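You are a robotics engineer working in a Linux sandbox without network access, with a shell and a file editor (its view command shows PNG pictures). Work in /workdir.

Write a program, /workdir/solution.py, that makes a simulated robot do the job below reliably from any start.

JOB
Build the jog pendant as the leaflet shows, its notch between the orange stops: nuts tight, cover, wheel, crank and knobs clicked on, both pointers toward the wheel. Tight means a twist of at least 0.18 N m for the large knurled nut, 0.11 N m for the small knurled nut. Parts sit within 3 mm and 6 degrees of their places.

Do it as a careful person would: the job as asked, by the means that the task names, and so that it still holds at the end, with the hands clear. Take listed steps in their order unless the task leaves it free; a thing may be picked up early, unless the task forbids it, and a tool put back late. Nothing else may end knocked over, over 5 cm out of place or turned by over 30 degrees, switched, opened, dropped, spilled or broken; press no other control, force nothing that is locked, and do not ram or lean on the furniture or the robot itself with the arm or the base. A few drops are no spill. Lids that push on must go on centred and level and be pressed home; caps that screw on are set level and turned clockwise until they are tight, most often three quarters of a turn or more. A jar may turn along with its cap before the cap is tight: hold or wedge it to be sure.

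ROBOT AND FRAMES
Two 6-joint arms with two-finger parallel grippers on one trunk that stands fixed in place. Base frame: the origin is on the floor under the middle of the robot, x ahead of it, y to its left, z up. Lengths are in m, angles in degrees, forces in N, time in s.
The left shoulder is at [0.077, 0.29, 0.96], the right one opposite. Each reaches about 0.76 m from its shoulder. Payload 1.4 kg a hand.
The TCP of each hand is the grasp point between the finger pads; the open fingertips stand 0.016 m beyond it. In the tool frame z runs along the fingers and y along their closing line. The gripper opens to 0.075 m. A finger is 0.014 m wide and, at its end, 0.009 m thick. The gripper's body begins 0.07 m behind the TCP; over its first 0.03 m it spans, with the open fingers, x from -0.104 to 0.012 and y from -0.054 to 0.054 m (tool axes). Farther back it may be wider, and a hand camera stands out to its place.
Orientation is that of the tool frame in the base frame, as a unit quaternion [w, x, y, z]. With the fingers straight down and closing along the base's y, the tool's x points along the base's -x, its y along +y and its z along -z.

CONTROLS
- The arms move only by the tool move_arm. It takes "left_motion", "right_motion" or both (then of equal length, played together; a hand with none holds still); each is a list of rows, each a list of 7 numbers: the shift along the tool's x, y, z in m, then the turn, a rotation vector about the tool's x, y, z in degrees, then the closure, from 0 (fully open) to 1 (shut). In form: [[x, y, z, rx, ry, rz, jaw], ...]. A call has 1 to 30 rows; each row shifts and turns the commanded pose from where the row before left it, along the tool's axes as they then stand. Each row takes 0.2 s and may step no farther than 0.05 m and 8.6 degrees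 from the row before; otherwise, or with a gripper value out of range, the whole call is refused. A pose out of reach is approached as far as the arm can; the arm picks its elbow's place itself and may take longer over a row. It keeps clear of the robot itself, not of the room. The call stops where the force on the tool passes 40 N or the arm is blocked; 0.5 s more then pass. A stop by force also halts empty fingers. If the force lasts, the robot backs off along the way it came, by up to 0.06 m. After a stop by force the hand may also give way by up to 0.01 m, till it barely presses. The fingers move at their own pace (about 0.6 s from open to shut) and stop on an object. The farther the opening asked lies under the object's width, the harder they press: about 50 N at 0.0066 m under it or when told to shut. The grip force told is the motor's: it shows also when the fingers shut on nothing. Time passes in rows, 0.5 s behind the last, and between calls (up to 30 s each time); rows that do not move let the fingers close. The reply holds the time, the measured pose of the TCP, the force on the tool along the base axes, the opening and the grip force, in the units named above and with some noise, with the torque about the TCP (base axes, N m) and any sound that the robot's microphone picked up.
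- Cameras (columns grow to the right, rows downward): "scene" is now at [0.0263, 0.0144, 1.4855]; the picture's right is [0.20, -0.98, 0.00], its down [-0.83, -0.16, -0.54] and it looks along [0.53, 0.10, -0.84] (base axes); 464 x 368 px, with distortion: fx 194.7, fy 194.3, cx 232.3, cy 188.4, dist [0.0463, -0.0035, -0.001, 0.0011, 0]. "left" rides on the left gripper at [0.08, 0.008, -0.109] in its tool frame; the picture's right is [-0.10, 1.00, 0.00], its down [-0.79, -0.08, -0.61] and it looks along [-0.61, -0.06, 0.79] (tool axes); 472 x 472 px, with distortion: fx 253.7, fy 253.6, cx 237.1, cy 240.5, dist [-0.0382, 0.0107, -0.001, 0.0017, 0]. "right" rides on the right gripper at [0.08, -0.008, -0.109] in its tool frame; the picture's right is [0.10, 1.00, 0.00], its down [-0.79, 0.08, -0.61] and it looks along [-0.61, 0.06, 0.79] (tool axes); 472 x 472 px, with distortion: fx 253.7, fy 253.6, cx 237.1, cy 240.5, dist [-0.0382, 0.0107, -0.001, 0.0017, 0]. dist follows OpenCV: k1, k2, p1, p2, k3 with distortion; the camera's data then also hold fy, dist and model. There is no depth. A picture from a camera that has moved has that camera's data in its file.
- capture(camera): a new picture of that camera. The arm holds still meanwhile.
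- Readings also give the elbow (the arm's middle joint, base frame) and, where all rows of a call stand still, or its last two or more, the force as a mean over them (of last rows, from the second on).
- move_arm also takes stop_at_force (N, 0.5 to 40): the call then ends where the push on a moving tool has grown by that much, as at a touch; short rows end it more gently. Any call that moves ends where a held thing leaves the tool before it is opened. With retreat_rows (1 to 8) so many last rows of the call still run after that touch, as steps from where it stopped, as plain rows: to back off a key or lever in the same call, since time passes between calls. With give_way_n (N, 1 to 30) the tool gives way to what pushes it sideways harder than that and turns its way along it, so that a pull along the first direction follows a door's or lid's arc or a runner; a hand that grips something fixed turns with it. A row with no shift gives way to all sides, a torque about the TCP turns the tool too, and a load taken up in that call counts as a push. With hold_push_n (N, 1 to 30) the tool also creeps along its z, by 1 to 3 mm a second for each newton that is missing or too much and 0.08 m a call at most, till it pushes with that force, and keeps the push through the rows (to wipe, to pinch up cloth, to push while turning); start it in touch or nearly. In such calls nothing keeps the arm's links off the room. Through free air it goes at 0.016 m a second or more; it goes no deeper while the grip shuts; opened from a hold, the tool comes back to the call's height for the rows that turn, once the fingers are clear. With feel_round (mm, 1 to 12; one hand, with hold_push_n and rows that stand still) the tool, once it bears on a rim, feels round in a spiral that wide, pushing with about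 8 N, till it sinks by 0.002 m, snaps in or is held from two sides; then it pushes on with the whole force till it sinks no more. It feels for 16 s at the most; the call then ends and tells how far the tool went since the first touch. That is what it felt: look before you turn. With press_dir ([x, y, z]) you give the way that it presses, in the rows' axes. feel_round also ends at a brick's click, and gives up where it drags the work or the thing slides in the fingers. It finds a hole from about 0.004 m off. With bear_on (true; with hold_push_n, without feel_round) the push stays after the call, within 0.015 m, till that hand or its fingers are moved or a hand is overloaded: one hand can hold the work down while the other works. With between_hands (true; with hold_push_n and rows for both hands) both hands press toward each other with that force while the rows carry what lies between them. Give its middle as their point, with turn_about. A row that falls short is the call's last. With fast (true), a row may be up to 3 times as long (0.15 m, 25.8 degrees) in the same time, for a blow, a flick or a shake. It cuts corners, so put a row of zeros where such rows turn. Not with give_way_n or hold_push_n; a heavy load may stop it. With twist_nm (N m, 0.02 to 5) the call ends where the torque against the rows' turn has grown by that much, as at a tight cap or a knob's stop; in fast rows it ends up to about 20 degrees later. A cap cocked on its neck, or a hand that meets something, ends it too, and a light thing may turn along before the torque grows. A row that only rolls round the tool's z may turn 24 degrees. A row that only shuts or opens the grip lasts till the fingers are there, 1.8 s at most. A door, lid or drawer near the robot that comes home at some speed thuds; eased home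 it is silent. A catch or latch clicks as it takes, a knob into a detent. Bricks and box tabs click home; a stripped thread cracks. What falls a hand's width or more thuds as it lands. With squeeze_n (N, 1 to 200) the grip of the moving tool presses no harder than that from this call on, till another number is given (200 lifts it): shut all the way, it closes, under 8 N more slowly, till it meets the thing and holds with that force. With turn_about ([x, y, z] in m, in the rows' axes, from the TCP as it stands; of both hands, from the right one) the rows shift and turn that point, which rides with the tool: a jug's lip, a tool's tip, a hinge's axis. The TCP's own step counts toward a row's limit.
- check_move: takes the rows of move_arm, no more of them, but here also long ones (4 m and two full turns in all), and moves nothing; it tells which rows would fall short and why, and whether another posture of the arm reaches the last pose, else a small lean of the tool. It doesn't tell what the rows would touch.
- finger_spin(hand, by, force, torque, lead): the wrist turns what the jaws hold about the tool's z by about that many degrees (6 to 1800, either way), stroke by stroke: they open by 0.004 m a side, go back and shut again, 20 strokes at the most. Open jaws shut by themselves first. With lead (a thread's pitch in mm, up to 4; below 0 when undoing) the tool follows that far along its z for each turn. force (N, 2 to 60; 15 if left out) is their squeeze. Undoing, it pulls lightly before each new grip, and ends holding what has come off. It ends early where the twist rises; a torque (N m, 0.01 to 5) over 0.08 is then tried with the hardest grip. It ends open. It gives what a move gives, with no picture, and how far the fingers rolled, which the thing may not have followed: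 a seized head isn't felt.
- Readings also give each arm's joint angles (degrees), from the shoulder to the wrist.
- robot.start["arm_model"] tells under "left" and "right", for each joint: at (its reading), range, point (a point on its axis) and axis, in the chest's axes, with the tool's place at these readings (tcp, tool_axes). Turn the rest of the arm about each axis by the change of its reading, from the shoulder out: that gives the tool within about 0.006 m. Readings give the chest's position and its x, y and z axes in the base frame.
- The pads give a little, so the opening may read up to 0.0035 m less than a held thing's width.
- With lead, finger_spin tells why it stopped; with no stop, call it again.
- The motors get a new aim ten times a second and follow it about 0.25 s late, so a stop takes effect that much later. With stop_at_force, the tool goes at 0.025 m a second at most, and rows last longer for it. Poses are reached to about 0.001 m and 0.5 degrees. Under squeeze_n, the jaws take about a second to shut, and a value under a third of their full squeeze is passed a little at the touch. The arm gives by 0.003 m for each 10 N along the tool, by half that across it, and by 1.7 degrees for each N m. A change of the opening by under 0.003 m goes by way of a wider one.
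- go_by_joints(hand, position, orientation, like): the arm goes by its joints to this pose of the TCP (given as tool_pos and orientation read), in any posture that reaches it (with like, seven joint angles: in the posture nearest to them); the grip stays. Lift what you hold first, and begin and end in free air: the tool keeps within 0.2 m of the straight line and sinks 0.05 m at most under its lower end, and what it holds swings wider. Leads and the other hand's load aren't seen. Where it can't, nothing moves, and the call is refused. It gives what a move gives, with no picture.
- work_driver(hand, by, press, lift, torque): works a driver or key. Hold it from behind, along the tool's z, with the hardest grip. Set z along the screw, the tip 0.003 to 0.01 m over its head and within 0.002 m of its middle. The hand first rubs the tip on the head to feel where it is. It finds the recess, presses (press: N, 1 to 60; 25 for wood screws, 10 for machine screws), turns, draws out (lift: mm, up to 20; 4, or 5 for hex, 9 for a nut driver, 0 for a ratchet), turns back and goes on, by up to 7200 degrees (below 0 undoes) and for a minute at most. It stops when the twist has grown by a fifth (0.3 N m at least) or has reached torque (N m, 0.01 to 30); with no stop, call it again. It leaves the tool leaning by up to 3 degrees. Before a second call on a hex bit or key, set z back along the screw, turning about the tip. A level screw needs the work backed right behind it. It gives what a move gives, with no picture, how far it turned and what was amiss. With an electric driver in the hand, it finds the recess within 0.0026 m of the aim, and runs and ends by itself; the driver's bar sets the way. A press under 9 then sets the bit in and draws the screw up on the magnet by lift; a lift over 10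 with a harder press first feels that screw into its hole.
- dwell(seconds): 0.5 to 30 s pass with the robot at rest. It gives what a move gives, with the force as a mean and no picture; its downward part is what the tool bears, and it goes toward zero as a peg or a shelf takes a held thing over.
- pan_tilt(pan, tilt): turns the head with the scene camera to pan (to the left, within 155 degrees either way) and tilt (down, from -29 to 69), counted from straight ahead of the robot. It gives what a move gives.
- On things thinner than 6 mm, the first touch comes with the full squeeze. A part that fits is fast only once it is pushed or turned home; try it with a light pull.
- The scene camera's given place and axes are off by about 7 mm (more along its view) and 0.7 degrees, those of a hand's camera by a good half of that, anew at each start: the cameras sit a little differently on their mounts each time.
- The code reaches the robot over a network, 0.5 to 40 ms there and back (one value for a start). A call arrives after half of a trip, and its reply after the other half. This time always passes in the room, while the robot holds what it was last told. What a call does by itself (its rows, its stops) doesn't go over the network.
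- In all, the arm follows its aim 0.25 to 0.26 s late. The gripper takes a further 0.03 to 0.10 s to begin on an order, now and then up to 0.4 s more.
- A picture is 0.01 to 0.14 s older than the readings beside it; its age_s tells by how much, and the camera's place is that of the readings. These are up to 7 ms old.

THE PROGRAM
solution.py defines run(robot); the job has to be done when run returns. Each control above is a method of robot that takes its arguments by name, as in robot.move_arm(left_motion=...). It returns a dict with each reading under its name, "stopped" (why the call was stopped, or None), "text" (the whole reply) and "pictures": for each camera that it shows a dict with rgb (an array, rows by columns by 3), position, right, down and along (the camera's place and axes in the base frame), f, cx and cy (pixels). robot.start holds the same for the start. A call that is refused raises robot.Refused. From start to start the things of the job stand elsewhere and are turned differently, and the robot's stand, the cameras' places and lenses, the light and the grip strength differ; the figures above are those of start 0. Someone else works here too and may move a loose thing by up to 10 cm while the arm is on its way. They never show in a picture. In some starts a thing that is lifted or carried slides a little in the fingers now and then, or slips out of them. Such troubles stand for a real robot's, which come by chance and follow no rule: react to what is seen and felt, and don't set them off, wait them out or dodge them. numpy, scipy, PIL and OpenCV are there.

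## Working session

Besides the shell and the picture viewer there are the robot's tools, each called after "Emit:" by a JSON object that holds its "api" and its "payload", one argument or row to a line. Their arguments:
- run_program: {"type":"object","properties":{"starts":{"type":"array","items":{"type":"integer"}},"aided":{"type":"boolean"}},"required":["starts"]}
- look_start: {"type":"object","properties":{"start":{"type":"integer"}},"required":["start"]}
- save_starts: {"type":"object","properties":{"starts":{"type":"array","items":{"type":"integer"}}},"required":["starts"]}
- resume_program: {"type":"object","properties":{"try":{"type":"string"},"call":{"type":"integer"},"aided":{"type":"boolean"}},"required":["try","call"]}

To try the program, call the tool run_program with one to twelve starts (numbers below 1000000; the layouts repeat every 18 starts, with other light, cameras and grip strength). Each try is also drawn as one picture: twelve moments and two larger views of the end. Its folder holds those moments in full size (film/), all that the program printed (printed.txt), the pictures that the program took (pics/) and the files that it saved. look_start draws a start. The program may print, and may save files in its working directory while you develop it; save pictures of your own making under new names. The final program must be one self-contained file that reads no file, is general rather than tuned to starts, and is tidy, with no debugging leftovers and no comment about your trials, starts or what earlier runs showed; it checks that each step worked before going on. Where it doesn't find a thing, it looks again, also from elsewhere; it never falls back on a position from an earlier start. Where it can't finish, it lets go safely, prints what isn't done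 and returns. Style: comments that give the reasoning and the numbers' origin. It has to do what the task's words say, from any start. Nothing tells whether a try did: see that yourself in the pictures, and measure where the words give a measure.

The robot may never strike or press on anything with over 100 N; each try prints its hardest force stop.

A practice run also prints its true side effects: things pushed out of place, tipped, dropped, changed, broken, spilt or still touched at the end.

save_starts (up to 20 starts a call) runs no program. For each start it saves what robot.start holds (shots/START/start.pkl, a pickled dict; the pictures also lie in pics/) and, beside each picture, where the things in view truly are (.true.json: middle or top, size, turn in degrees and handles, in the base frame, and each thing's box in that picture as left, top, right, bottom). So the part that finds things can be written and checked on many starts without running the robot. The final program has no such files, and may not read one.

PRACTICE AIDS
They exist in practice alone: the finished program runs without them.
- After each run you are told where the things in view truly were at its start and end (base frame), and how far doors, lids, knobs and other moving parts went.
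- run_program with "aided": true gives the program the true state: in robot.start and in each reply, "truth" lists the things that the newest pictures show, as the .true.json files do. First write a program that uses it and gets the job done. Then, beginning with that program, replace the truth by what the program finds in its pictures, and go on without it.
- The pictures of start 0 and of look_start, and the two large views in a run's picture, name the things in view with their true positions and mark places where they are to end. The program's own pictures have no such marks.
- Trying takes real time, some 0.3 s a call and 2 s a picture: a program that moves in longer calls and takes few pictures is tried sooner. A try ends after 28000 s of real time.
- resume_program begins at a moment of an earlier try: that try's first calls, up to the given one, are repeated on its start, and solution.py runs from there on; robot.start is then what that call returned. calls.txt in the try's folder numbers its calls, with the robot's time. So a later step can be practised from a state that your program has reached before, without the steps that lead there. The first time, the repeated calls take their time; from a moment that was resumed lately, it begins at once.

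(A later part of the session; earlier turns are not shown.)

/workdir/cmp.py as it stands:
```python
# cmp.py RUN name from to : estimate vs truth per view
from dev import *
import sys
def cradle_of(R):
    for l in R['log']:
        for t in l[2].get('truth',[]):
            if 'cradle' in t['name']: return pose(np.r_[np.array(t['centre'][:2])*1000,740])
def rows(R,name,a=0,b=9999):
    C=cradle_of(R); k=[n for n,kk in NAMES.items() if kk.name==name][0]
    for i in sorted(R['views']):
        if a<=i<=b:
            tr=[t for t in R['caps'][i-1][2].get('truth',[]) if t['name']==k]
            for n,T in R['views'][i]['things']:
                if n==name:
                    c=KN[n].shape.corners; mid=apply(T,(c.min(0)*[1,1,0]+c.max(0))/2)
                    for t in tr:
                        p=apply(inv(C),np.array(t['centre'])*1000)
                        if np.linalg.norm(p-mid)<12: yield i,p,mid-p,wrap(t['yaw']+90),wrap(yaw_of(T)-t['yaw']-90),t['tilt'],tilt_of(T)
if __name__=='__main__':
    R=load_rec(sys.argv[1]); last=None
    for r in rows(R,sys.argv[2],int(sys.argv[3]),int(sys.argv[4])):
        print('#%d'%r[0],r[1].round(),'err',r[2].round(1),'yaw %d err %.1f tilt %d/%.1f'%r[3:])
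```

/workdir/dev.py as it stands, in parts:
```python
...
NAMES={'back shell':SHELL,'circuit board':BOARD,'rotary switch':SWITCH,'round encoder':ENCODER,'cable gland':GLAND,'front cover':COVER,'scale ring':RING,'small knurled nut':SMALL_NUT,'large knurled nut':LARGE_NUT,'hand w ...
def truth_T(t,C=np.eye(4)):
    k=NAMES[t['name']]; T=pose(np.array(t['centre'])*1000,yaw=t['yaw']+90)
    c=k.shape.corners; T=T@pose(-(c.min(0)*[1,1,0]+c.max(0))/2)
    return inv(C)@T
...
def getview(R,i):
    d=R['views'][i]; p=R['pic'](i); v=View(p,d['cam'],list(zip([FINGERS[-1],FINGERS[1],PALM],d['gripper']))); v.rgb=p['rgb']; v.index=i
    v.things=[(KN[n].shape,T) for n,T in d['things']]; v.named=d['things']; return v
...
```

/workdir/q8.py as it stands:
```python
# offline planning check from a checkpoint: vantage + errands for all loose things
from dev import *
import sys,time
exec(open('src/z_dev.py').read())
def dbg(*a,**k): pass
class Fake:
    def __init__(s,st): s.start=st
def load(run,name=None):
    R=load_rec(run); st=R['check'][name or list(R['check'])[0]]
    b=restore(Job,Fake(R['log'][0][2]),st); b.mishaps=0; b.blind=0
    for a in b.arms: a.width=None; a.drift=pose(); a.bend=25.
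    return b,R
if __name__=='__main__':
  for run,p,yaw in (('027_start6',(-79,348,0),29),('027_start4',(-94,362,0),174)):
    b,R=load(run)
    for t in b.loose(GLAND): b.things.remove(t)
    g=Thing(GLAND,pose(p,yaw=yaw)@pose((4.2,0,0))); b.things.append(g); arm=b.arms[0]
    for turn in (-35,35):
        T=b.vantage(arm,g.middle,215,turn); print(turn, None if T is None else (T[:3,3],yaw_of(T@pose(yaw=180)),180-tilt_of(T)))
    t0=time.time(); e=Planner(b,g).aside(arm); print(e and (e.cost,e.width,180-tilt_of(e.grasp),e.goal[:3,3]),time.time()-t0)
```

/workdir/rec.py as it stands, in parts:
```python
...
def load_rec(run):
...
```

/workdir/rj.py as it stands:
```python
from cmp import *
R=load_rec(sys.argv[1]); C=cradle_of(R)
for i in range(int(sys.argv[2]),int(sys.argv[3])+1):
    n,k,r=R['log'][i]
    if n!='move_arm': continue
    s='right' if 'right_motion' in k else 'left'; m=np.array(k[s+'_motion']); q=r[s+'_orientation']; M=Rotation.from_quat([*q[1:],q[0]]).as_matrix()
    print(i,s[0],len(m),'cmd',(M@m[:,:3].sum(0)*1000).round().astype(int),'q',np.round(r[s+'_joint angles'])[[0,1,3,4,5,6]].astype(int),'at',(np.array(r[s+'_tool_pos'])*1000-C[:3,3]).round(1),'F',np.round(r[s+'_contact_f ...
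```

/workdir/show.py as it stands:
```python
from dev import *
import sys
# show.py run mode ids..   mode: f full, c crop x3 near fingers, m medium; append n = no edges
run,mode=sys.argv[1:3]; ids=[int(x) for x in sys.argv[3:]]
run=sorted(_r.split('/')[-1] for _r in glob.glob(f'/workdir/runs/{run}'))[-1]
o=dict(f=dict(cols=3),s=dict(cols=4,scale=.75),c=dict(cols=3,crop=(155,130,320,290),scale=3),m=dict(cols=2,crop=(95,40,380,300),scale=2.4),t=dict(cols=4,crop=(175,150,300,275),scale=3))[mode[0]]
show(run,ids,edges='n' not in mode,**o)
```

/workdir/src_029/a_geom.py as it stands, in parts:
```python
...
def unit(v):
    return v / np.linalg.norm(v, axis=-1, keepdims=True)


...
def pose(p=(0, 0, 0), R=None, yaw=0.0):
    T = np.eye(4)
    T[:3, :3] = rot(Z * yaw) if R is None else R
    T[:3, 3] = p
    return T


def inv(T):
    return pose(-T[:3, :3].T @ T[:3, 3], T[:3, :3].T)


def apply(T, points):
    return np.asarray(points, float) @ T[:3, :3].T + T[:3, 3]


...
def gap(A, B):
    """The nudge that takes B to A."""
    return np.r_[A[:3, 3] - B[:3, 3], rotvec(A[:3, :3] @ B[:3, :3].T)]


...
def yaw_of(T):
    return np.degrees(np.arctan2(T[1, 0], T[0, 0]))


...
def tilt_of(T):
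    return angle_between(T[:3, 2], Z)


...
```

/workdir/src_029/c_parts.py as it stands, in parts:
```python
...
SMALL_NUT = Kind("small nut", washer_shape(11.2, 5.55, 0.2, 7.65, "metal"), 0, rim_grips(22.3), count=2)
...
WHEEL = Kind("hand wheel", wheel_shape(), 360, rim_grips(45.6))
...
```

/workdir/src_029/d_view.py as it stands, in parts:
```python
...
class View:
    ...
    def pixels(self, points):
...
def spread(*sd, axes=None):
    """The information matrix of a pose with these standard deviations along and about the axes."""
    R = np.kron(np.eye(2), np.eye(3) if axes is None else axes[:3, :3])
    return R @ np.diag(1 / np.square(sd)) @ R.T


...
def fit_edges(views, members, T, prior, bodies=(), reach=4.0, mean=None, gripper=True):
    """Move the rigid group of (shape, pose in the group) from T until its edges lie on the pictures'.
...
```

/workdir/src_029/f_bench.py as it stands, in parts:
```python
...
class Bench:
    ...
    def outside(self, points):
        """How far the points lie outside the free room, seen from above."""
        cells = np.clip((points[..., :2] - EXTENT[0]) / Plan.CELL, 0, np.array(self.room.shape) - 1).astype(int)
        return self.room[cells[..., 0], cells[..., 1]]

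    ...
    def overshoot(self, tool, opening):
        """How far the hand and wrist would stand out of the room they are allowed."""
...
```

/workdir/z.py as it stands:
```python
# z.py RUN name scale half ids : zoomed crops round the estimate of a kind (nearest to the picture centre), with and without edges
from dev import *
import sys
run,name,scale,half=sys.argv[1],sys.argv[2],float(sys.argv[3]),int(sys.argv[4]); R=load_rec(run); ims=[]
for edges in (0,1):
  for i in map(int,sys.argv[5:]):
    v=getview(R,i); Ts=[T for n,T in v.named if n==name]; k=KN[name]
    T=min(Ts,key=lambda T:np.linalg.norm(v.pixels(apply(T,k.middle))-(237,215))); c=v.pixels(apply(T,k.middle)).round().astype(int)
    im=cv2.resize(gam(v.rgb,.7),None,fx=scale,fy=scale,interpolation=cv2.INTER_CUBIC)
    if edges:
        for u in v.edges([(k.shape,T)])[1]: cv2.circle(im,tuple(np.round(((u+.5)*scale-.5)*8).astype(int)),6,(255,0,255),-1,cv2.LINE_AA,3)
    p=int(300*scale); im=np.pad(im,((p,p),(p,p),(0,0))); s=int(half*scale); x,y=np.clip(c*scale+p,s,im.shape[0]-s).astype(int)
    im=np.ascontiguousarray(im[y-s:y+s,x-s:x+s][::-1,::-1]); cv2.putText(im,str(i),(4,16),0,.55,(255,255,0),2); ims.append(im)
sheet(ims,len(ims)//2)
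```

```bash
cd /workdir; P="." W=150 ./ev 029_start8 426 446 | grep -v "look " | head -20; python3 rj.py 029_start8 424 446; echo; P="." W=150 ./ev 029_start4 1121 1142 | grep -v "look " | head -20; python3 rj.py 029_start4 1130 1141
```

```text
431 TROUBLE the left arm cannot reach [ 69. 250. 39.]
433 TROUBLE the left arm cannot reach [ 70. 250. 39.]
435 TROUBLE the left arm cannot reach [ 71. 250. 39.]
437 TROUBLE the left arm cannot reach [ 71. 250. 39.]
439 TROUBLE the left arm cannot reach [ 71. 250. 39.]
441 TROUBLE the left arm cannot reach [ 71. 250. 39.]
425 l 6 cmd [  0   0 -14] q [-11  50  84  54 118 114] at [ 71.6 340.7  25.9] F [-1  0  2]  
426 l 2 cmd [ 0  0 -4] q [-11  50  84  54 118 114] at [ 71.8 340.8  25.6] F [-2  0  1]  
427 l 2 cmd [ 0  0 -4] q [-10  50  84  54 118 114] at [ 72.2 340.4  25.8] F [3 1 3]  
428 l 2 cmd [ 0  0 -4] q [-11  50  84  54 118 114] at [ 73.6 340.8  24.6] F [-2  0  5]  
429 l 5 cmd [ 2  1 11] q [-11  50  83  54 118 114] at [ 72.9 340.8  25.7] F [-3  0  0]  
430 l 1 cmd [0 0 0] q [-11  50  84  53 118 114] at [ 73.2 342.6  21.4] F [-7  0  1]  
431 l 6 cmd [ 0  0 15] q [-11  49  83  55 118 114] at [ 70.9 341.1  30.8] F [ 1 -1 -2]  
432 l 1 cmd [0 0 0] q [-11  49  83  56 118 114] at [ 71.5 341.   36.3] F [-3  0 -1]  
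433 r 1 cmd [0 0 0] q [-12 -12 123  65  90  -8] at [-154.9 -425.4  204.5] F [-1  0 -1]  
434 l 1 cmd [0 0 0] q [-11  49  83  56 118 114] at [ 71.8 341.   36.8] F [0 0 0]  
435 r 1 cmd [0 0 0] q [-12 -12 122  65  90  -8] at [-153.4 -424.6  204.2] F [-2  0 -1]  
436 l 1 cmd [0 0 0] q [-11  49  83  56 118 114] at [ 71.9 342.2  35.6] F [-1  0  0]  
437 r 1 cmd [0 0 0] q [-12 -12 122  65  90  -8] at [-153.3 -424.8  204.1] F [-1 -1  0]  
438 l 1 cmd [0 0 0] q [-10  49  83  56 118 114] at [ 72.4 341.7  35.5] F [-3  0  1]  
439 r 1 cmd [0 0 0] q [-12 -12 122  65  90  -8] at [-153.3 -424.8  204.1] F [ 0 -1  0]  
440 l 1 cmd [0 0 0] q [-11  49  83  56 118 114] at [ 73.8 341.5  36.6] F [2 1 0]  
441 r 1 cmd [0 0 0] q [-12 -12 122  65  90  -8] at [-153.3 -424.8  204.2] F [-1  0 -1]  
442 l 1 cmd [0 0 0] q [-11  49  83  56 118 114] at [ 72.6 341.4  35.3] F [2 0 0]  
443 r 1 cmd [0 0 0] q [-12 -12 122  65  90  -8] at [-153.2 -424.8  204.2] F [-2  0  1]  
444 l 5 cmd [0 0 1] q [-11  49  83  56 118 114] at [ 72.2 341.4  35.8] F [-1  0  0]  
445 l 22 cmd [15 -3 77] q [-10  49  64  63  90 -25] at [ 92.9 311.2 106.4] F [-9 -1 -1]  

1121 refit small nut 0.64 [-43.7 0.4 45.6] q=0.64 n=158 #359
1121 seated small nut 0.64 [0.4 0.3 0.1 0.8 -3.7 0] [-43.7 0.4 45.6]  #359
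1121 CHECKPOINT near nut tight
1121 DONE near nut 1 cover [0 0 39] 0 0 d nut [-44 0 49] 84 0
1128 inspect small nut 0.57 [1.4 -1.9 -0.7 0 0 0] tilt 0.06 [151.1 -298.3 3.0] #361
1128 direct 1.06
1128 errand far nut right 1.06 yaw -0.01 lean 10 open 36.30
1132 refit small nut 0.52 [157.7 -294.7 -0.3] q=0.52 n=87 #362
1132 descend 18.54 [5.8 4.3 -1.2 -0.2 -0.1 0]
1134 refit small nut 0.54 [162.8 -294.5 0.5] q=0.54 n=86 #363
1134 descend 10.54 [2.3 0.2 0.5 0.1 0.4 -0.1]
1136 refit small nut 0.53 [164.4 -295.2 0.3] q=0.53 n=86 #364
1136 descend 10.54 [3.6 -0.3 -1.5 0.1 0.3 0.1]
1138 refit small nut 0.58 [170.1 -295.2 1.0] q=0.58 n=86 #365
1138 descend 10.54 [12.7 0 7.5 0.2 -1.0 0.1]
1139 stopped in row 5 (right hand): the force on the tool passed its limit at 40 N 
1139 TROUBLE the right arm was stopped: stopped in row 5 (right hand): the force on the tool passed its limit at 40 N 
1130 r 7 cmd [  1   7 -73] q [ 4 67 44 52 92  3] at [ 150.6 -296.    48.8] F [-10  -1   0]  
1131 r 5 cmd [ 0  1 -1] q [ 4 67 44 52 92  4] at [ 151.9 -294.7   48.7] F [-11  -1   1]  
1133 r 5 cmd [ 6  5 -9] q [ 4 71 38 53 92  4] at [ 160.3 -289.1   40.6] F [11  0 -1]  
1135 r 4 cmd [1 0 0] q [ 4 71 38 54 92  4] at [ 161.1 -289.6   41.2] F [2 1 1]  
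1137 r 4 cmd [ 2  0 -1] q [ 4 73 35 55 92  4] at [ 157.1 -289.3   32.6] F [-6 -1 -1]  
1139 r 6 cmd [5 0 3] q [ 4 74 35 58 92  4] at [ 144.6 -291.1   25.1] F [-4  0 -2]  stopped in row 5 (
1140 l 1 cmd [0 0 0] q [ -2 -12 122  69  90  -3] at [-214.7  278.4  209.6] F [-1  0 -1]  
1141 r 1 cmd [0 0 0] q [ 4 73 35 57 92  4] at [ 152.2 -290.1   33.7] F [14  1 -1]  
```

```bash
cd /workdir; python3 cmp.py 029_start4 "small nut" 360 367 | grep -v "\-44\." ; python3 - <<'E'
from cmp import *
R=load_rec('029_start4')
for i in range(1129,1141):
    n,k,r=R['log'][i]
    if n=='move_arm' and 'right_motion' in k: print(i,r['right_joint angles'],r['right_elbow'],r['right_contact_force'],r['right_wrist_torque'],[l for l in r['text'].split('\n') if not l.startswith(('time','left_','right_','chest','head','left j','right j'))])
print(np.round(R['log'][1139][1]['right_motion'],4)); print(np.round(R['log'][1137][1]['right_motion'],4))
for i in (1132,1134,1136,1138): print([ (t['name'],t['centre']) for t in R['log'][i][2]['truth'] if 'nut' in t['name']])
E
python3 show.py 029_start4 s 362 363 364 365
```

```text
#360 [ 150. -297.    4.] err [-0.2  0.5 -0.3] yaw -33 err 33.0 tilt 0/0.1
#361 [ 150. -297.    4.] err [-0.2  0.5 -0.3] yaw -33 err 33.0 tilt 0/0.1
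#362 [ 150. -297.    4.] err [ 1.1 -1.3 -1. ] yaw -33 err 33.0 tilt 0/0.1
#363 [ 150. -297.    4.] err [ 7.7  2.3 -0.4] yaw -33 err 33.0 tilt 0/0.2
1129 [3.0, 48.4, 0.0, 63.9, 41.4, 85.0, -18.2] [0.2753, -0.285, 1.1357] [-2.8, -0.8, -0.2] [-0.04, 0.01, 0.03] []
1130 [3.8, 66.7, 0.0, 44.5, 51.6, 91.6, 3.3] [0.3193, -0.2836, 1.0655] [-9.8, -0.9, -0.3] [-0.02, -0.07, 0.04] []
1131 [4.0, 67.0, 0.0, 44.0, 51.6, 91.6, 3.8] [0.3215, -0.2815, 1.063] [-10.7, -1.4, 1.2] [0.0, -0.07, 0.04] []
1133 [4.5, 70.8, 0.0, 38.5, 52.9, 92.0, 4.2] [0.3282, -0.2806, 1.0473] [10.7, 0.3, -1.2] [0.04, 0.11, 0.02] []
1135 [4.5, 71.1, 0.0, 37.5, 53.7, 92.1, 4.3] [0.329, -0.2783, 1.0464] [2.3, 0.6, 0.6] [-0.01, 0.03, 0.01] []
1137 [4.5, 73.2, 0.0, 35.2, 55.4, 92.1, 4.3] [0.3324, -0.2817, 1.0374] [-6.5, -0.6, -0.7] [0.03, 0.0, 0.0] []
1139 [4.3, 74.3, 0.0, 34.6, 58.2, 91.9, 4.3] [0.335, -0.2787, 1.0319] [-4.0, -0.5, -1.5] [0.01, 0.01, -0.02] ['stops so far: 1, the hardest at 40 N', 'stopped in row 5 (right hand): the force on the tool passed its limit at 40 N (the readings are from after the stop); the commanded pose is now the measured one']
[[-0.   -0.   -0.   -0.02 -0.1   0.    0.52]
 [-0.   -0.   -0.   -0.02 -0.1   0.    0.52]
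 [-0.   -0.   -0.   -0.02 -0.1   0.    0.52]
 [-0.   -0.   -0.   -0.02 -0.1   0.    0.52]
 [ 0.    0.    0.    0.    0.   -0.    0.52]
 [ 0.    0.    0.    0.    0.   -0.    0.52]]
[[-0.   -0.   -0.   -0.03  0.05 -0.01  0.52]
 [-0.   -0.   -0.   -0.03  0.05 -0.01  0.52]
 [ 0.    0.    0.    0.    0.   -0.    0.52]
 [ 0.    0.    0.    0.    0.   -0.    0.52]]
[('large knurled nut', [0.5, -0.16, 0.744]), ('small knurled nut', [0.406, 0.03, 0.789]), ('small knurled nut', [0.6, -0.267, 0.744])]
[('large knurled nut', [0.5, -0.16, 0.744]), ('small knurled nut', [0.406, 0.03, 0.789]), ('small knurled nut', [0.6, -0.267, 0.744])]
[('large knurled nut', [0.5, -0.16, 0.744]), ('small knurled nut', [0.406, 0.03, 0.789]), ('small knurled nut', [0.6, -0.267, 0.744])]
[('large knurled nut', [0.5, -0.16, 0.744]), ('small knurled nut', [0.406, 0.03, 0.789]), ('small knurled nut', [0.6, -0.267, 0.744])]
```

View /workdir/v/a.png

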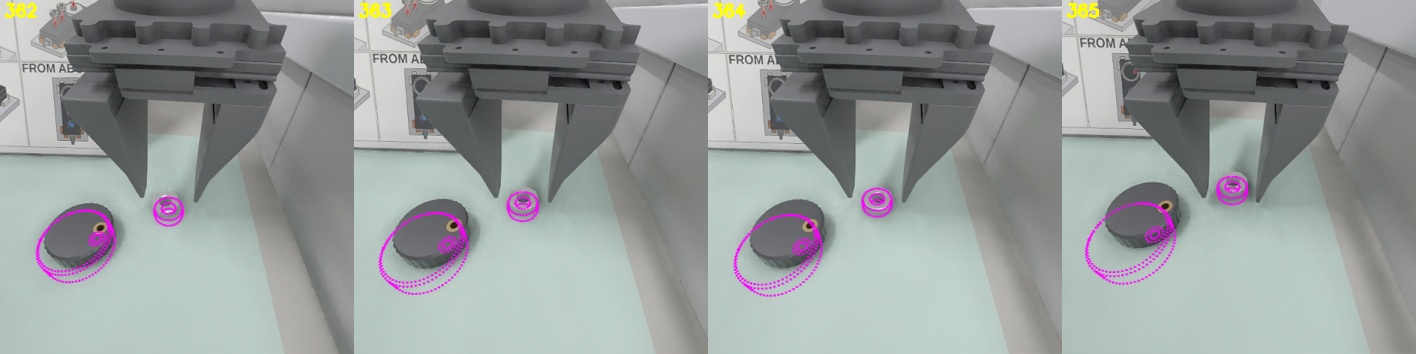

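```bash
cd /workdir; cat > q25.py <<'E'
from q8 import *
np.set_printoptions(precision=1,suppress=True,linewidth=200)
b,R=load('029_start4','near nut tight')
print('edges',b.edges)
for y in range(-360,361,60): 
    xs=np.arange(150,330,2.); o=b.outside(np.c_[xs,np.full_like(xs,y)]); print(y,xs[o<=0].max() if (o<=0).any() else None,end=' | ')
print()
for i in (362,363,364,365):
    v=getview(R,i); T=v.cam@inv(b.arms[1].mount); print(i,T[:3,3],180-tilt_of(T),b.overshoot(T,36),apply(T,[(-104,-54,-70),(-104,54,-70),(-104,0,-130)]).ravel())
ims=[gam(getview(R,i).rgb,.8)[::-1,::-1] for i in (360,361)]
ims.append(cv2.resize(cv2.cvtColor(cv2.imread('shots/4/pics/000_scene.png'),cv2.COLOR_BGR2RGB),(595,472)))
cv2.imwrite('v/a.png',cv2.cvtColor(np.hstack(ims),cv2.COLOR_RGB2BGR))
E
ls shots/4 shots/4/pics; python3 q25.py
```

```text
shots/4:
pics
start.pkl

shots/4/pics:
000_left.json
000_left.png
000_left.true.json
000_right.json
000_right.png
000_right.true.json
000_scene.json
000_scene.png
000_scene.true.json
edges (array([-127.5, -370. ]), array([270. , 372.5]))
-360 268.0 | -300 268.0 | -240 258.0 | -180 212.0 | -120 206.0 | -60 204.0 | 0 198.0 | 60 196.0 | 120 194.0 | 180 268.0 | 240 272.0 | 300 272.0 | 360 272.0 | 
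362 [ 149.5 -299.1   38.8] 10.087561289606072 -20.11030361679939 [ 239.7 -353.4  125.7  239.7 -245.4  126.2  229.2 -299.7  185. ]
363 [ 158.1 -294.8   29.9] 10.510607075431409 -17.909458726683155 [ 247.6 -348.6  117.7  247.5 -240.6  117.7  236.6 -294.6  176.7]
364 [ 158.4 -294.9   31.7] 10.419186814045077 -18.340837593778947 [ 248.  -348.9  119.4  248.1 -240.9  119.2  237.2 -294.8  178.4]
365 [ 155.1 -295.2   23.4] 8.926098955576748 -16.290367212839396 [ 246.9 -349.   108.9  247.  -241.   108.5  237.7 -294.7  168. ]
```

View /workdir/v/a.png

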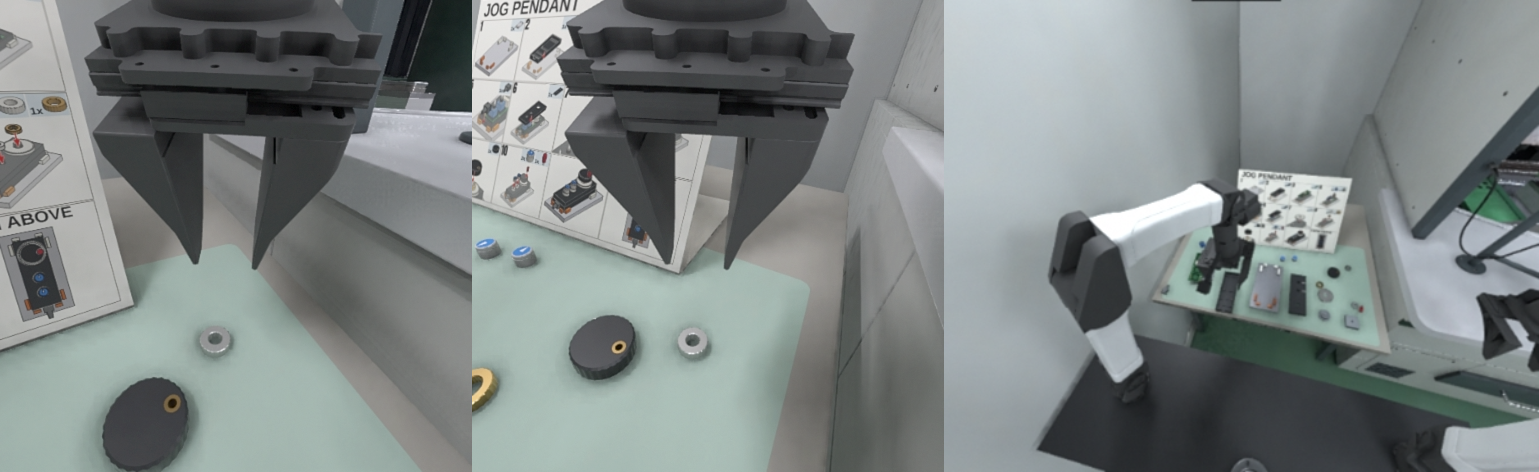

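```bash
cd /workdir; cat > q25.py <<'E'
from q8 import *
np.set_printoptions(precision=1,suppress=True,linewidth=200)
b,R=load('029_start4','near nut tight')
from scipy.optimize import least_squares
v0,v1=getview(R,360),getview(R,361)
un=lambda p:471-np.array(p,float)
def ground(v,p,z=0): 
    r=least_squares(lambda x:v.pixels(np.array([x[0],x[1],z]))-un(p),[200,-200]); return r.x
print(ground(v0,(133,303)),ground(v1,(208,272)),ground(v0,(0,348)),ground(v1,(0,210)))
# right edge of the leaflet: a line through the corner
c=np.r_[ground(v1,(208,272)),0]
def res(x):
    d=np.array([x[0],x[1],1.]); out=[]
    for v,ps in ((v0,[(72,0),(100,140)]),(v1,[(243,120),(222,210)])):
        line=v.pixels(c+np.linspace(0,260,1000)[:,None]*d)
        out+=[np.linalg.norm(line-un(p),axis=1).min() for p in ps]
    return out
r=least_squares(res,[.25,0],diff_step=.02,x_scale=.1); print(r.x.round(3).tolist(),r.fun)
for y in range(-270,-190,10): 
    xs=np.arange(150,330,2.); o=b.outside(np.c_[xs,np.full_like(xs,y)]); print(y,xs[o<=0].max() if (o<=0).any() else None,end=' | ')
E
python3 q25.py; grep -n "def mat_region" -A22 src/df_find.py
```

```text
[ 219.9 -247.2] [ 218. -245.] [ 213.9 -151.2] [180.6  90.6]
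[0.398, -0.036] [0.8 1.3 0.2 0.2]
-270 272.0 | -260 272.0 | -250 272.0 | -240 258.0 | -230 238.0 | -220 226.0 | -210 218.0 | -200 214.0 | 103:    def mat_region(self):
104-        """The cells of the mat, with the things on it filled in: a rectangle, less what hides its far side."""
105-        def disc(radius):
106-            return cv2.getStructuringElement(cv2.MORPH_ELLIPSE, (2 * int(radius / self.CELL) + 1,) * 2)
107-        mat = cv2.morphologyEx(np.uint8(self.layer("mat", 0) > 0.6), cv2.MORPH_OPEN, disc(5))
108-        patches = cv2.connectedComponents(mat, connectivity=4)[1]
109-        mat = np.uint8(patches == 1 + np.bincount(patches.ravel(), minlength=2)[1:].argmax())
110-        mat = cv2.morphologyEx(np.pad(mat, 30), cv2.MORPH_CLOSE, disc(60))[30:-30, 30:-30] > 0
111-        rows, columns = mat.sum(axis=1), mat.sum(axis=0)
112-        mat &= (rows > 0.3 * rows.max())[:, None] & (columns > 0.3 * columns.max())
113-        return np.maximum.accumulate(mat[::-1])[::-1] & np.maximum.accumulate(mat.any(axis=1))[:, None]
114-
115-    def layer(self, colour, z):
116-        z = 3 * round(z / 3)
117-        if (colour, z) not in self.layers:
118-            points = np.dstack([self.grid, np.full(self.grid.shape[:2], z)])
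119-            totals, weights = {name: 2e-4 for name in (["mat"] if colour == "mat" else COLOURS)}, 1e-3
120-            for view in self.views:
121-                uv, ray = np.float32(view.pixels(points)), points - view.eye
122-                weight = cv2.remap(view.clear, uv, None, cv2.INTER_NEAREST) * (ray @ view.cam[:3, 2] > 20)
123-                # Near views from straight above count most: less is hidden in them.
124-                weight = np.float32(weight * (ray[..., 2] / np.square(ray).sum(axis=2) * 300) ** 4)
125-                weights = weights + weight
```

```bash
cd /workdir; cat > q25.py <<'E'
from q8 import *
from cmp import cradle_of
np.set_printoptions(precision=1,suppress=True,linewidth=200)
b,R=load('029_start4','near nut tight'); C=cradle_of(R)
# camera rotation from far features (leaflet text), translation from the things
g=[cv2.cvtColor(getview(R,i).rgb,cv2.COLOR_RGB2GRAY) for i in (362,363,364,365)]
tr={t['name']:t for t in R['caps'][361][2]['truth'] if t['centre'][1]<-.2}
W=truth_T(tr['hand wheel'],C); N=truth_T(tr['small knurled nut'],C); W[2,3]=N[2,3]=0
print(W[:3,3],N[:3,3])
for i in (360,361,362,363,364,365):
    v=getview(R,i)
    best=None
    for dx in (0,6,12,18):
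        f=fit_edges([v],[(WHEEL.shape,W),(SMALL_NUT.shape,N)],pose((dx,0,0)),spread(30,30,30,.3,.3,3),[],8)
        if best is None or f.support>best.support: best=f
    T=v.cam@inv(b.arms[1].mount); print(i,'%.2f'%best.support,'model',T[:3,3],'true-model',gap(inv(best.T)@T,T))
E
python3 q25.py; python3 - <<'E'
from q8 import *
b,R=load('029_start4','near nut tight'); np.set_printoptions(precision=1,suppress=True,linewidth=200)
a=b.arms[1]; print(a.errors,np.sqrt(np.diag(a.doubt))); print(np.array([q for q,_,_ in a.sightings]))
E
```

```text
[ 115. -241.    0.] [ 150. -297.    0.]
360 0.62 model [ 138.9 -299.5  104.1] true-model [-3.2  2.6  0.8 -0.4 -0.1 -0.2]
361 0.66 model [ 142.3 -305.6  105.9] true-model [-1.9  1.4  1.7 -0.2 -0.1  0.2]
362 0.65 model [ 149.5 -299.1   38.8] true-model [-9.3 -2.2  1.8 -0.3 -0.2 -0.2]
363 0.64 model [ 158.1 -294.8   29.9] true-model [-14.1  -2.4   0.7  -0.2  -0.2  -0.3]
364 0.64 model [ 158.4 -294.9   31.7] true-model [-15.4  -1.7   0.6  -0.2  -0.2  -0.3]
365 0.65 model [ 155.1 -295.2   23.4] true-model [-20.   -1.7  -1.1  -0.   -0.2  -0.3]
[ -0.4  -0.   -0.    7.4  -1.2   0.2  33.5 -14.2  -8.8] [0.2 0.4 0.5 0.3 0.1 0.2 1.7 1.4 2.3]
[[ 32.4  52.8  48.9  65.1  74.7 -48.4]
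 [ 41.1  54.6  45.4  65.6  97.5  42.7]
 [ 37.7  49.5  60.5  62.9  91.7  83.5]
 [ 38.6  49.   60.3  43.   91.2   0.8]
 [ 24.9  42.4  70.6  30.9  82.9 -16. ]
 [ 36.8  49.   53.8  69.5  90.7 -14.6]
 [ 21.9  33.9  79.8  59.   91.  -14.2]
 [ 13.1  46.2  59.7  47.7  85.2 -16.8]
 [  3.4  28.9  87.8  56.2  90.9 -14. ]
 [ 26.5  46.5  59.9  66.1  91.1  28.8]
 [ 36.1  51.2  51.9  69.9  91.3 -31.1]
 [ 34.7  31.4 108.7  15.6 100.1  31. ]
 [ 12.9  43.4  73.4  55.4  91.3  28.6]
 [ 23.1  45.3  70.5  57.2  91.2 -30.6]
 [ 19.   31.  113.1   8.7  92.    3.3]
 [ 46.5  52.7  54.5  54.  118.9  68.3]
 [  9.4  36.5  85.4  50.2  91.1 -30. ]
 [ 55.3  58.6  52.9  65.4 100.6 -64.9]
 [ 46.6  48.6  60.2  54.8  90.6  -4.1]]
```

```bash
cd /workdir; cat > q26.py <<'E'
from cmp import *
import glob,os
np.set_printoptions(precision=0,suppress=True,linewidth=200)
for d in sorted(glob.glob('runs/0[12]*')):
    if not os.path.exists(d+'/rec.pkl') or d<'runs/017': continue
    try: R=load_rec(d[5:]); C=cradle_of(R)
    except Exception as e: continue
    if C is None: continue
    for i,(n,k,r) in enumerate(R['log']):
        if n=='move_arm' and r.get('stopped') and 'limit' in r['stopped']:
            s='right' if 'right_motion' in k else 'left'; q=r[s+'_orientation']; T=pose(np.array(r[s+'_tool_pos'])*1000-C[:3,3],Rotation.from_quat([*q[1:],q[0]]).as_matrix())
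            print(d[5:],i,s[0],'C',C[:2,3],'at',T[:3,3],'yaw %.0f lean %.0f'%(yaw_of(T@pose(yaw=180)),180-tilt_of(T)),'q',np.array(r[s+'_joint angles'])[[0,1,3,4,5,6]],r['stopped'].split('at ')[1][:5],len(k[s+'_motion']),r['stopped'][8:17],'chest',np.array(r['chest position'])*1000)
E
python3 q26.py; python3 - <<'E'
from cmp import *
R=load_rec('029_start4')
for i in (1129,1131,1133,1135,1137,1139): print(R['log'][i][2]['chest position'],R['log'][i][2]['chest axes'][0],R['log'][i][2]['right_tool_pos'])
print(R['log'][0][2]['arm_model']['right']['range'])
E
```

```text
026_start5 905 l C [400. 130.] at [-10.  -2.  76.] yaw -11 lean 12 q [ 28.  31. 103.  37.  97.  18.] 40 N  4 in row 4  chest [ -0.   1. 961.]
028_start10 720 l C [450. 180.] at [-86.   6.  44.] yaw 5 lean 7 q [ 20.  30. 114.  32.  94.  24.] 40 N  6 in row 6  chest [  1.   0. 961.]
028_start4 81 r C [450.  30.] at [ 147. -287.  112.] yaw 18 lean 17 q [  5.  65.  34.  64.  89. -12.] 40 N  5 in row 3  chest [ -1.  -0. 960.]
028_start4 84 r C [450.  30.] at [ 135. -256.  107.] yaw 18 lean 15 q [ 8. 65. 34. 66. 89. -9.] 40 N  5 in row 5  chest [ -1.  -0. 960.]
028_start4 511 r C [450.  30.] at [-109.  148.   77.] yaw 90 lean 18 q [ 59.  74.  24.  67.  80. -30.] 40 N  5 in row 2  chest [ -1.  -0. 960.]
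028_start4 874 r C [450.  30.] at [ 153. -291.   31.] yaw -16 lean 15 q [ 4. 74. 34. 58. 94. 19.] 40 N  5 in row 4  chest [ -1.  -0. 960.]
028_start4 878 r C [450.  30.] at [ 132. -295.   30.] yaw -15 lean 11 q [ 4. 73. 36. 61. 95. 19.] 40 N  5 in row 1  chest [ -1.  -0. 960.]
028_start4 881 r C [450.  30.] at [ 118. -295.   43.] yaw -15 lean 8 q [ 4. 72. 34. 67. 95. 19.] 40 N  5 in row 5  chest [ -1.  -0. 960.]
028_start4 905 r C [450.  30.] at [ 171. -289.   46.] yaw -92 lean 14 q [  3.  73.  34.  66. 101.  93.] 40 N  5 in row 4  chest [ -1.  -0. 960.]
028_start4 908 r C [450.  30.] at [ 164. -289.   43.] yaw -91 lean 13 q [  3.  72.  35.  66. 101.  93.] 40 N  5 in row 5  chest [ -1.  -0. 960.]
028_start4 912 r C [450.  30.] at [ 166. -289.   50.] yaw -91 lean 14 q [  3.  71.  36.  66. 101.  93.] 40 N  5 in row 2  chest [ -1.  -0. 960.]
028_start4 916 r C [450.  30.] at [ 169. -290.   48.] yaw -92 lean 14 q [  3.  72.  35.  65. 101.  93.] 40 N  5 in row 5  chest [ -1.  -0. 960.]
028_start4 1397 r C [450.  30.] at [ 89.  44. 149.] yaw -74 lean 20 q [ 34.  66.  29.  65.  91. 110.] 40 N  6 in row 2  chest [ -1.  -0. 960.]
028_start4 1398 l C [450.  30.] at [-217.  273.  208.] yaw -0 lean 1 q [ -1. -12. 123.  69.  90.  -1.] 40 N  1 in row 1  chest [ -1.  -0. 960.]
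028_start4 1401 r C [450.  30.] at [69. 28. 92.] yaw -75 lean 11 q [ 34.  70.  31.  68.  90. 110.] 40 N  5 in row 3  chest [ -1.  -0. 960.]
028_start4 1404 r C [450.  30.] at [ 72.  28. 109.] yaw -75 lean 13 q [ 34.  68.  31.  68.  90. 109.] 40 N  10 in row 9  chest [ -1.  -0. 960.]
028_start4 1407 r C [450.  30.] at [ 74.  31. 118.] yaw -75 lean 14 q [ 34.  67.  32.  68.  90. 110.] 40 N  10 in row 10 chest [ -1.  -0. 960.]
028_start4 1410 r C [450.  30.] at [ 77.  29. 114.] yaw -75 lean 14 q [ 34.  68.  31.  68.  90. 109.] 40 N  10 in row 8  chest [ -1.  -0. 960.]
028_start4 1413 r C [450.  30.] at [ 74.  28. 117.] yaw -75 lean 13 q [ 33.  67.  32.  68.  90. 109.] 40 N  10 in row 8  chest [ -1.  -0. 960.]
028_start4 1416 r C [450.  30.] at [ 76.  27. 107.] yaw -76 lean 13 q [ 33.  68.  31.  68.  89. 109.] 40 N  10 in row 10 chest [ -1.  -0. 960.]
028_start4 1419 r C [450.  30.] at [ 73.  28. 105.] yaw -75 lean 13 q [ 33.  68.  32.  68.  89. 109.] 40 N  10 in row 8  chest [ -1.  -0. 960.]
028_start4 1422 r C [450.  30.] at [ 76.  29. 118.] yaw -75 lean 14 q [ 33.  67.  32.  68.  89. 109.] 40 N  10 in row 10 chest [ -1.  -0. 960.]
028_start4 1425 r C [450.  30.] at [ 74.  28. 106.] yaw -75 lean 13 q [ 33.  68.  32.  67.  88. 109.] 40 N  10 in row 7  chest [ -1.  -0. 960.]
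028_start4 1428 r C [450.  30.] at [ 74.  28. 102.] yaw -76 lean 12 q [ 33.  69.  31.  68.  89. 109.] 40 N  10 in row 9  chest [ -1.  -0. 960.]
028_start4 1431 r C [450.  30.] at [ 77.  29. 124.] yaw -75 lean 15 q [ 33.  67.  30.  68.  89. 109.] 40 N  10 in row 8  chest [ -1.  -0. 960.]
028_start4 1434 r C [450.  30.] at [ 72.  27. 105.] yaw -75 lean 12 q [ 33.  69.  31.  68.  89. 109.] 40 N  10 in row 7  chest [ -1.  -0. 960.]
029_start4 1139 r C [450.  30.] at [ 145. -291.   25.] yaw -0 lean 13 q [ 4. 74. 35. 58. 92.  4.] 40 N  6 in row 5  chest [ -1.  -0. 960.]
[-0.001, -0.0005, 0.9605] [1.0, 0.0, 0.0] [0.5956, -0.2708, 0.8629]
[-0.001, -0.0005, 0.9605] [1.0, 0.0, 0.0] [0.6019, -0.2647, 0.7887]
[-0.001, -0.0005, 0.9605] [1.0, 0.0, 0.0] [0.6103, -0.2591, 0.7806]
[-0.001, -0.0005, 0.9605] [1.0, 0.0, 0.0] [0.6111, -0.2596, 0.7812]
[-0.001, -0.0005, 0.9605] [1.0, 0.0, 0.0] [0.6071, -0.2593, 0.7726]
[-0.001, -0.0005, 0.9605] [1.0, 0.0, 0.0] [0.5946, -0.2611, 0.7651]
[[-148.0, 173.0], [-88.0, 118.0], [0.0, 0.0], [2.0, 175.0], [-88.0, 88.0], [2.0, 178.0], [-118.0, 118.0]]
```

```bash
cd /workdir; cat > q27.py <<'E'
# radial error of the unanchored estimate of a thing being picked, against the elbow
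from cmp import *
import glob,os,re
np.set_printoptions(precision=0,suppress=True,linewidth=200)
for d in sorted(glob.glob('runs/02[789]*')):
    R=load_rec(d[5:]); C=cradle_of(R)
    if not R['check']: continue
    ck=list(R['check'].values())[-1]; out={'left':[],'right':[]}
    for l in open(d+'/log.txt'):
        m=re.match(r' *(\d+) +\d+s refit (.*) [\d.]+ \[(.*)\] q=([\d.]+) n=\d+ #(\d+)',l)
        if not m or float(m[4])<.45: continue
        i=int(m[1]); p=np.array(m[3].split(),float)
        if p[2]>3 or m[2] in('circuit board','cable gland','crank'): continue
        cap=R['caps'][int(m[5])-1]; s=cap[1]['camera']; k=[n for n,kk in NAMES.items() if kk.name==m[2]][0]
        tr=[np.array(t['centre'])*1000-C[:3,3] for t in cap[2].get('truth',[]) if t['name']==k]
        if not tr: continue
        t=min(tr,key=lambda t:np.linalg.norm(t[:2]-p[:2])); j=i
        while s+'_joint angles' not in R['log'][j][2]: j-=1
        q=R['log'][j][2][s+'_joint angles']; u=unit(t[:2]+C[:2,3]-(77,290 if s=='left' else -290))
        if np.linalg.norm(p[:2]-t[:2])<30: out[s].append((q[3],(p-t)[:2]@u))
    for a in ck['arms']:
        o=np.array(out[a['side']]).reshape(-1,2)
        print(d[5:],a['side'][0],'e5 %4.1f ex %3.0f'%(a['errors'][3],a['errors'][6]),*['%s:%s'%(lo,'%3.0f'%np.median(o[(o[:,0]>=lo)&(o[:,0]<hi),1]) if ((o[:,0]>=lo)&(o[:,0]<hi)).any() else '  -') for lo,hi in ((20,35),(35,40),(40,45),(45,50),(50,60),(60,80),(80,140))])
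E
python3 q27.py
```

```text
027_start0 l e5  2.3 ex  11 20:  - 35:  - 40:  - 45:  - 50:  - 60:  - 80:  -
027_start0 r e5  0.3 ex  20 20:  - 35:  - 40:  - 45:  - 50:  - 60:  - 80:  -
027_start4 l e5  0.3 ex  13 20:  - 35:  - 40:  - 45:  - 50:  - 60:  - 80:  -
027_start4 r e5  7.8 ex  33 20:  - 35:  - 40:  - 45:  - 50:  - 60:  - 80:  -
027_start6 l e5  0.9 ex  24 20:  - 35:  - 40:  - 45:  - 50:  - 60:  - 80:  -
027_start6 r e5  0.8 ex -29 20:  - 35:  - 40:  - 45:  - 50:  - 60:  - 80:  -
027_start7 l e5  2.4 ex   7 20:  - 35:  - 40:  - 45:  - 50:  - 60:  - 80:  -
027_start7 r e5  5.7 ex   3 20:  - 35:  - 40:  - 45:  - 50:  - 60:  - 80:  -
027_start9 l e5 -0.1 ex  -7 20:  - 35:  - 40:  - 45:  - 50:  - 60:  - 80:  -
027_start9 r e5  3.1 ex  42 20:  - 35:  - 40:  - 45:  - 50:  - 60:  - 80:  -
028_start0 l e5  2.6 ex  12 20: -0 35:  4 40:  3 45: -0 50:  - 60:  0 80:  -
028_start0 r e5  0.8 ex  24 20:  - 35:  - 40:  - 45:  - 50:  - 60:  - 80:  -
028_start10 l e5 -4.6 ex -62 20:  - 35:  1 40:  0 45:  2 50:  2 60: -0 80: -0
028_start10 r e5 -0.2 ex  28 20:  - 35:  - 40:  - 45:  - 50: -2 60:  - 80:  -
028_start11 l e5  1.8 ex  -6 20:  0 35:  1 40:  2 45:  0 50:  2 60:  - 80: -0
028_start11 r e5  1.5 ex -34 20:  - 35:  - 40:  - 45:  2 50:  2 60:  - 80:  -
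028_start2 l e5  2.0 ex  12 20:  - 35:  - 40:  - 45:  - 50:  1 60:  0 80: -1
028_start2 r e5 -0.1 ex  25 20:  - 35:  - 40:  - 45:  - 50:  - 60:  - 80:  -
028_start4 l e5  0.5 ex  12 20: -0 35: -0 40:  0 45:  0 50:  1 60:  - 80:  0
028_start4 r e5  7.7 ex  26 20: 18 35: 13 40:  7 45:  - 50:  1 60:  - 80:  0
028_start9 l e5 -0.2 ex  -7 20:  - 35:  - 40:  2 45:  2 50:  2 60: -0 80:  1
028_start9 r e5  3.0 ex  42 20:  - 35:  - 40:  - 45:  - 50:  - 60:  1 80:  -
029_start1 l e5  1.0 ex  17 20:  - 35:  - 40:  1 45:  1 50:  1 60:  1 80:  1
029_start1 r e5  1.0 ex   2 20:  - 35:  - 40:  - 45:  - 50:  - 60:  0 80:  1
029_start12 l e5 -2.0 ex  10 20:  - 35:  - 40:  1 45:  1 50:  0 60: -2 80: -1
029_start12 r e5  8.5 ex  -2 20:  - 35:  - 40:  - 45:  0 50:  3 60:  1 80:  0
029_start15 l e5  2.6 ex  17 20:  - 35:  - 40:  - 45:  1 50:  0 60:  0 80: -1
029_start15 r e5 -0.8 ex   4 20:  - 35:  - 40:  - 45:  - 50: -2 60: -0 80:  -
029_start3 l e5  0.4 ex  11 20:  - 35:  - 40:  - 45: -1 50:  2 60:  0 80:  0
029_start3 r e5  0.2 ex  28 20:  - 35:  - 40:  - 45: -1 50:  2 60:  - 80:  -
029_start4 l e5  0.2 ex  13 20:  - 35:  - 40:  0 45:  0 50:  1 60:  0 80: -0
029_start4 r e5  7.5 ex  31 20:  - 35: 14 40: 12 45:  6 50:  0 60: -1 80:  1
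029_start8 l e5  2.4 ex  10 20:  7 35:  5 40: -0 45:  3 50: -3 60: -0 80:  0
029_start8 r e5  4.5 ex  24 20:  - 35:  - 40:  - 45:  - 50:  - 60:  - 80: -1
```

```bash
cd /workdir; P="refit|inspect|relay|descend|TROUBLE|down|hold|grip|found" W=130 ./ev 029_start3 497 600 | head -36; echo; P="refit|inspect|errand|descend|TROUBLE|down|hold|grip" W=130 ./ev 029_start8 606 660 | head -40
```

```text
502 inspect scale ring 0.58 [0.4 -3.7 -0.9 0.2 0.2 0] tilt 0.18 [-95.3 -351.9 0.3] #193
502 relay scale ring left 5.11 [-10.0 -170.0 0] 30.00
510 refit scale ring 0.23 [-97.6 -351.8 1.0] q=0.18 n=159 #194
510 refit scale ring 0.31 [-100.2 -369.7 -2.8] q=0.29 n=161 #194
510 TROUBLE the scale ring is no longer where it was
520 inspect scale ring 0.09 [-11.1 -5.8 3.5 1.9 -5.7 0] tilt 0.01 [-111.3 -375.5 3.3] #196
522 found ring 0.55 | missing board rest
526 inspect scale ring 0.60 [-1.1 2.6 -0.6 0.2 0 0] tilt 0.30 [-95.7 -351.3 -0.1] #199
526 relay scale ring left 6.12 [-10.0 -170.0 0] 30.00
533 refit scale ring 0.27 [-94.0 -353.5 -0.4] q=0.20 n=159 #200
533 refit scale ring 0.27 [-93.8 -367.5 -1.7] q=0.24 n=159 #200
533 TROUBLE the scale ring is no longer where it was
545 inspect scale ring 0.60 [0.3 -1.9 0.5 -0.1 0.1 0] tilt 0.23 [-95.4 -353.2 0.4] #202
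545 relay scale ring left 7.36 [-10.0 -170.0 0] 30.00
552 refit scale ring 0.24 [-99.0 -357.7 -0.7] q=0.19 n=160 #203
552 refit scale ring 0.30 [-102.2 -366.5 -2.1] q=0.26 n=160 #203
552 TROUBLE the scale ring is no longer where it was
563 inspect scale ring 0.44 [6.2 14.5 2.4 4.4 -1.9 0.3] tilt 2.26 [-96.0 -352.1 2.8] #205
563 relay scale ring left 8.40 [-10.0 -170.0 0] 30.00
571 refit scale ring 0.32 [-95.6 -353.5 3.3] q=0.29 n=158 #206
571 descend 18.15 [0.9 0.1 6.4 -2.1 0.1 0.1]
573 refit scale ring 0.34 [-95.3 -352.0 4.7] q=0.31 n=154 #207
573 descend 10.15 [0.8 2.6 1.5 -0.2 0.7 0.3]
575 refit scale ring 0.35 [-96.6 -351.7 3.7] q=0.31 n=156 #208
575 descend 10.15 [0.7 0.2 0.2 -0.3 1.7 0]
577 refit scale ring 0.34 [-97.8 -351.2 5.0] q=0.33 n=157 #209
577 descend 10.15 [-1.5 0.6 0 -0.7 2.5 0.2]
579 refit scale ring 0.50 [-94.4 -353.7 7.3] q=0.50 n=157 #210
579 descend 10.15 [1.2 -2.2 2.4 -1.8 -1.0 0]
581 refit scale ring 0.51 [-96.1 -354.5 7.7] q=0.51 n=157 #211
581 descend 10.15 [-0.5 -0.4 1.6 -0.8 -0.8 0.2]
583 refit scale ring 0.52 [-96.5 -352.2 8.0] q=0.52 n=156 #212
585 refit scale ring 0.54 [-97.5 -352.3 8.6] q=0.53 n=154 #213
585 down [-2.2 1.7 0.7 -0.7 -2.0 0.3] tips 7.64 2.10
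586 grip 51.90 54.80
587 hold 0.51 0.31 [-2.1 0 0.1 1.3 -0.4 -1.3] open 51.90 #214

612 inspect scale ring 0.53 [2.4 0.2 -4.8 -6.8 -10.1 0] tilt 0.14 [60.0 -305.1 3.3] #225
612 errand ring right 2.42 yaw 16.04 lean 20 open 68.80
616 refit scale ring 0.37 [61.8 -307.1 2.2] q=0.37 n=161 #226
616 descend 16.86 [5.5 -1.9 2.3 0.1 -0.7 -0.2]
618 refit scale ring 0.37 [61.1 -307.4 1.0] q=0.37 n=160 #227
618 descend 8.86 [-1.3 -0.3 -2.8 0.4 0.5 0.4]
620 refit scale ring 0.35 [60.4 -307.5 1.9] q=0.35 n=161 #228
620 descend 8.86 [-2.7 0.6 1.2 -0.2 0.3 0.1]
622 refit scale ring 0.37 [59.9 -306.9 2.8] q=0.37 n=161 #229
622 descend 8.86 [-1.9 0.7 2.6 -0.2 0.2 0.1]
624 refit scale ring 0.35 [60.0 -307.0 2.3] q=0.35 n=161 #230
624 descend 8.86 [0.3 1.3 0.9 -0.2 0.1 0.1]
626 refit scale ring 0.35 [60.0 -305.7 1.6] q=0.35 n=161 #231
626 descend 8.86 [0.2 1.2 -1.2 -0.3 0 0.0]
630 refit scale ring 0.32 [61.3 -305.4 -0.2] q=0.32 n=160 #232
630 down [0.7 1.3 2.9 0.6 0 0.1] tips -2.88 6.40
631 grip 53 54.80
632 hold 0.32 0.31 [-2.0 0.1 0.4 -1.0 2.4 0.3] open 53 #233
634 hold 0.32 0.27 [0.9 0.4 0.6 -4.0 1.5 1.4] open 53 #234
634 TROUBLE the scale ring does not sit in the fingers as it should
643 hold 0.27 0.26 [-0.1 0.2 -0.4 0.3 0.3 -0.1] open 53 #235
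653 inspect scale ring 0.66 [-3.0 -0.7 -0.5 0.2 0.2 0] tilt 0.30 [2.5 -141.2 2.0] #237
653 errand ring left 0.82 yaw -120.09 lean 0 open 68.80
659 refit scale ring 0.55 [-3.5 -142.8 -1.9] q=0.55 n=162 #238
659 descend 16.38 [1.1 -1.6 4.8 -0.3 -1.6 -0.2]
```

```bash
cd /workdir; python3 cmp.py 029_start8 "scale ring" 223 236 | awk 'NR%3==1'; python3 z.py 029_start3 "scale ring" 2 90 193 194 200 206 210; cp v/a.png v/b.png; python3 z.py 029_start8 "scale ring" 2 90 224 225 226 231 234; python3 -c "
import cv2,numpy as np
a,b=cv2.imread('v/b.png'),cv2.imread('v/a.png'); print(a.shape,b.shape); cv2.imwrite('v/a.png',cv2.resize(np.vstack([a,b]),None,fx=.8,fy=.8,interpolation=cv2.INTER_AREA))"
```

```text
#223 [  58. -306.    9.] err [ 0.1  0.4 -0.9] yaw -109 err 110.7 tilt 13/12.2
#226 [  58. -306.    9.] err [ 2.   0.9 -5.7] yaw -109 err 110.1 tilt 13/0.1
#229 [  58. -306.    9.] err [ 2.4 -1.5 -4.6] yaw -109 err 110.1 tilt 13/0.3
#232 [  58. -306.    9.] err [ 2.   0.3 -4.9] yaw -109 err 110.1 tilt 13/0.2
#235 [   5. -142.   26.] err [ 1.6  2.9 -2.9] yaw -80 err 110.0 tilt 12/0.5
(720, 1800, 3) (720, 1800, 3)
```

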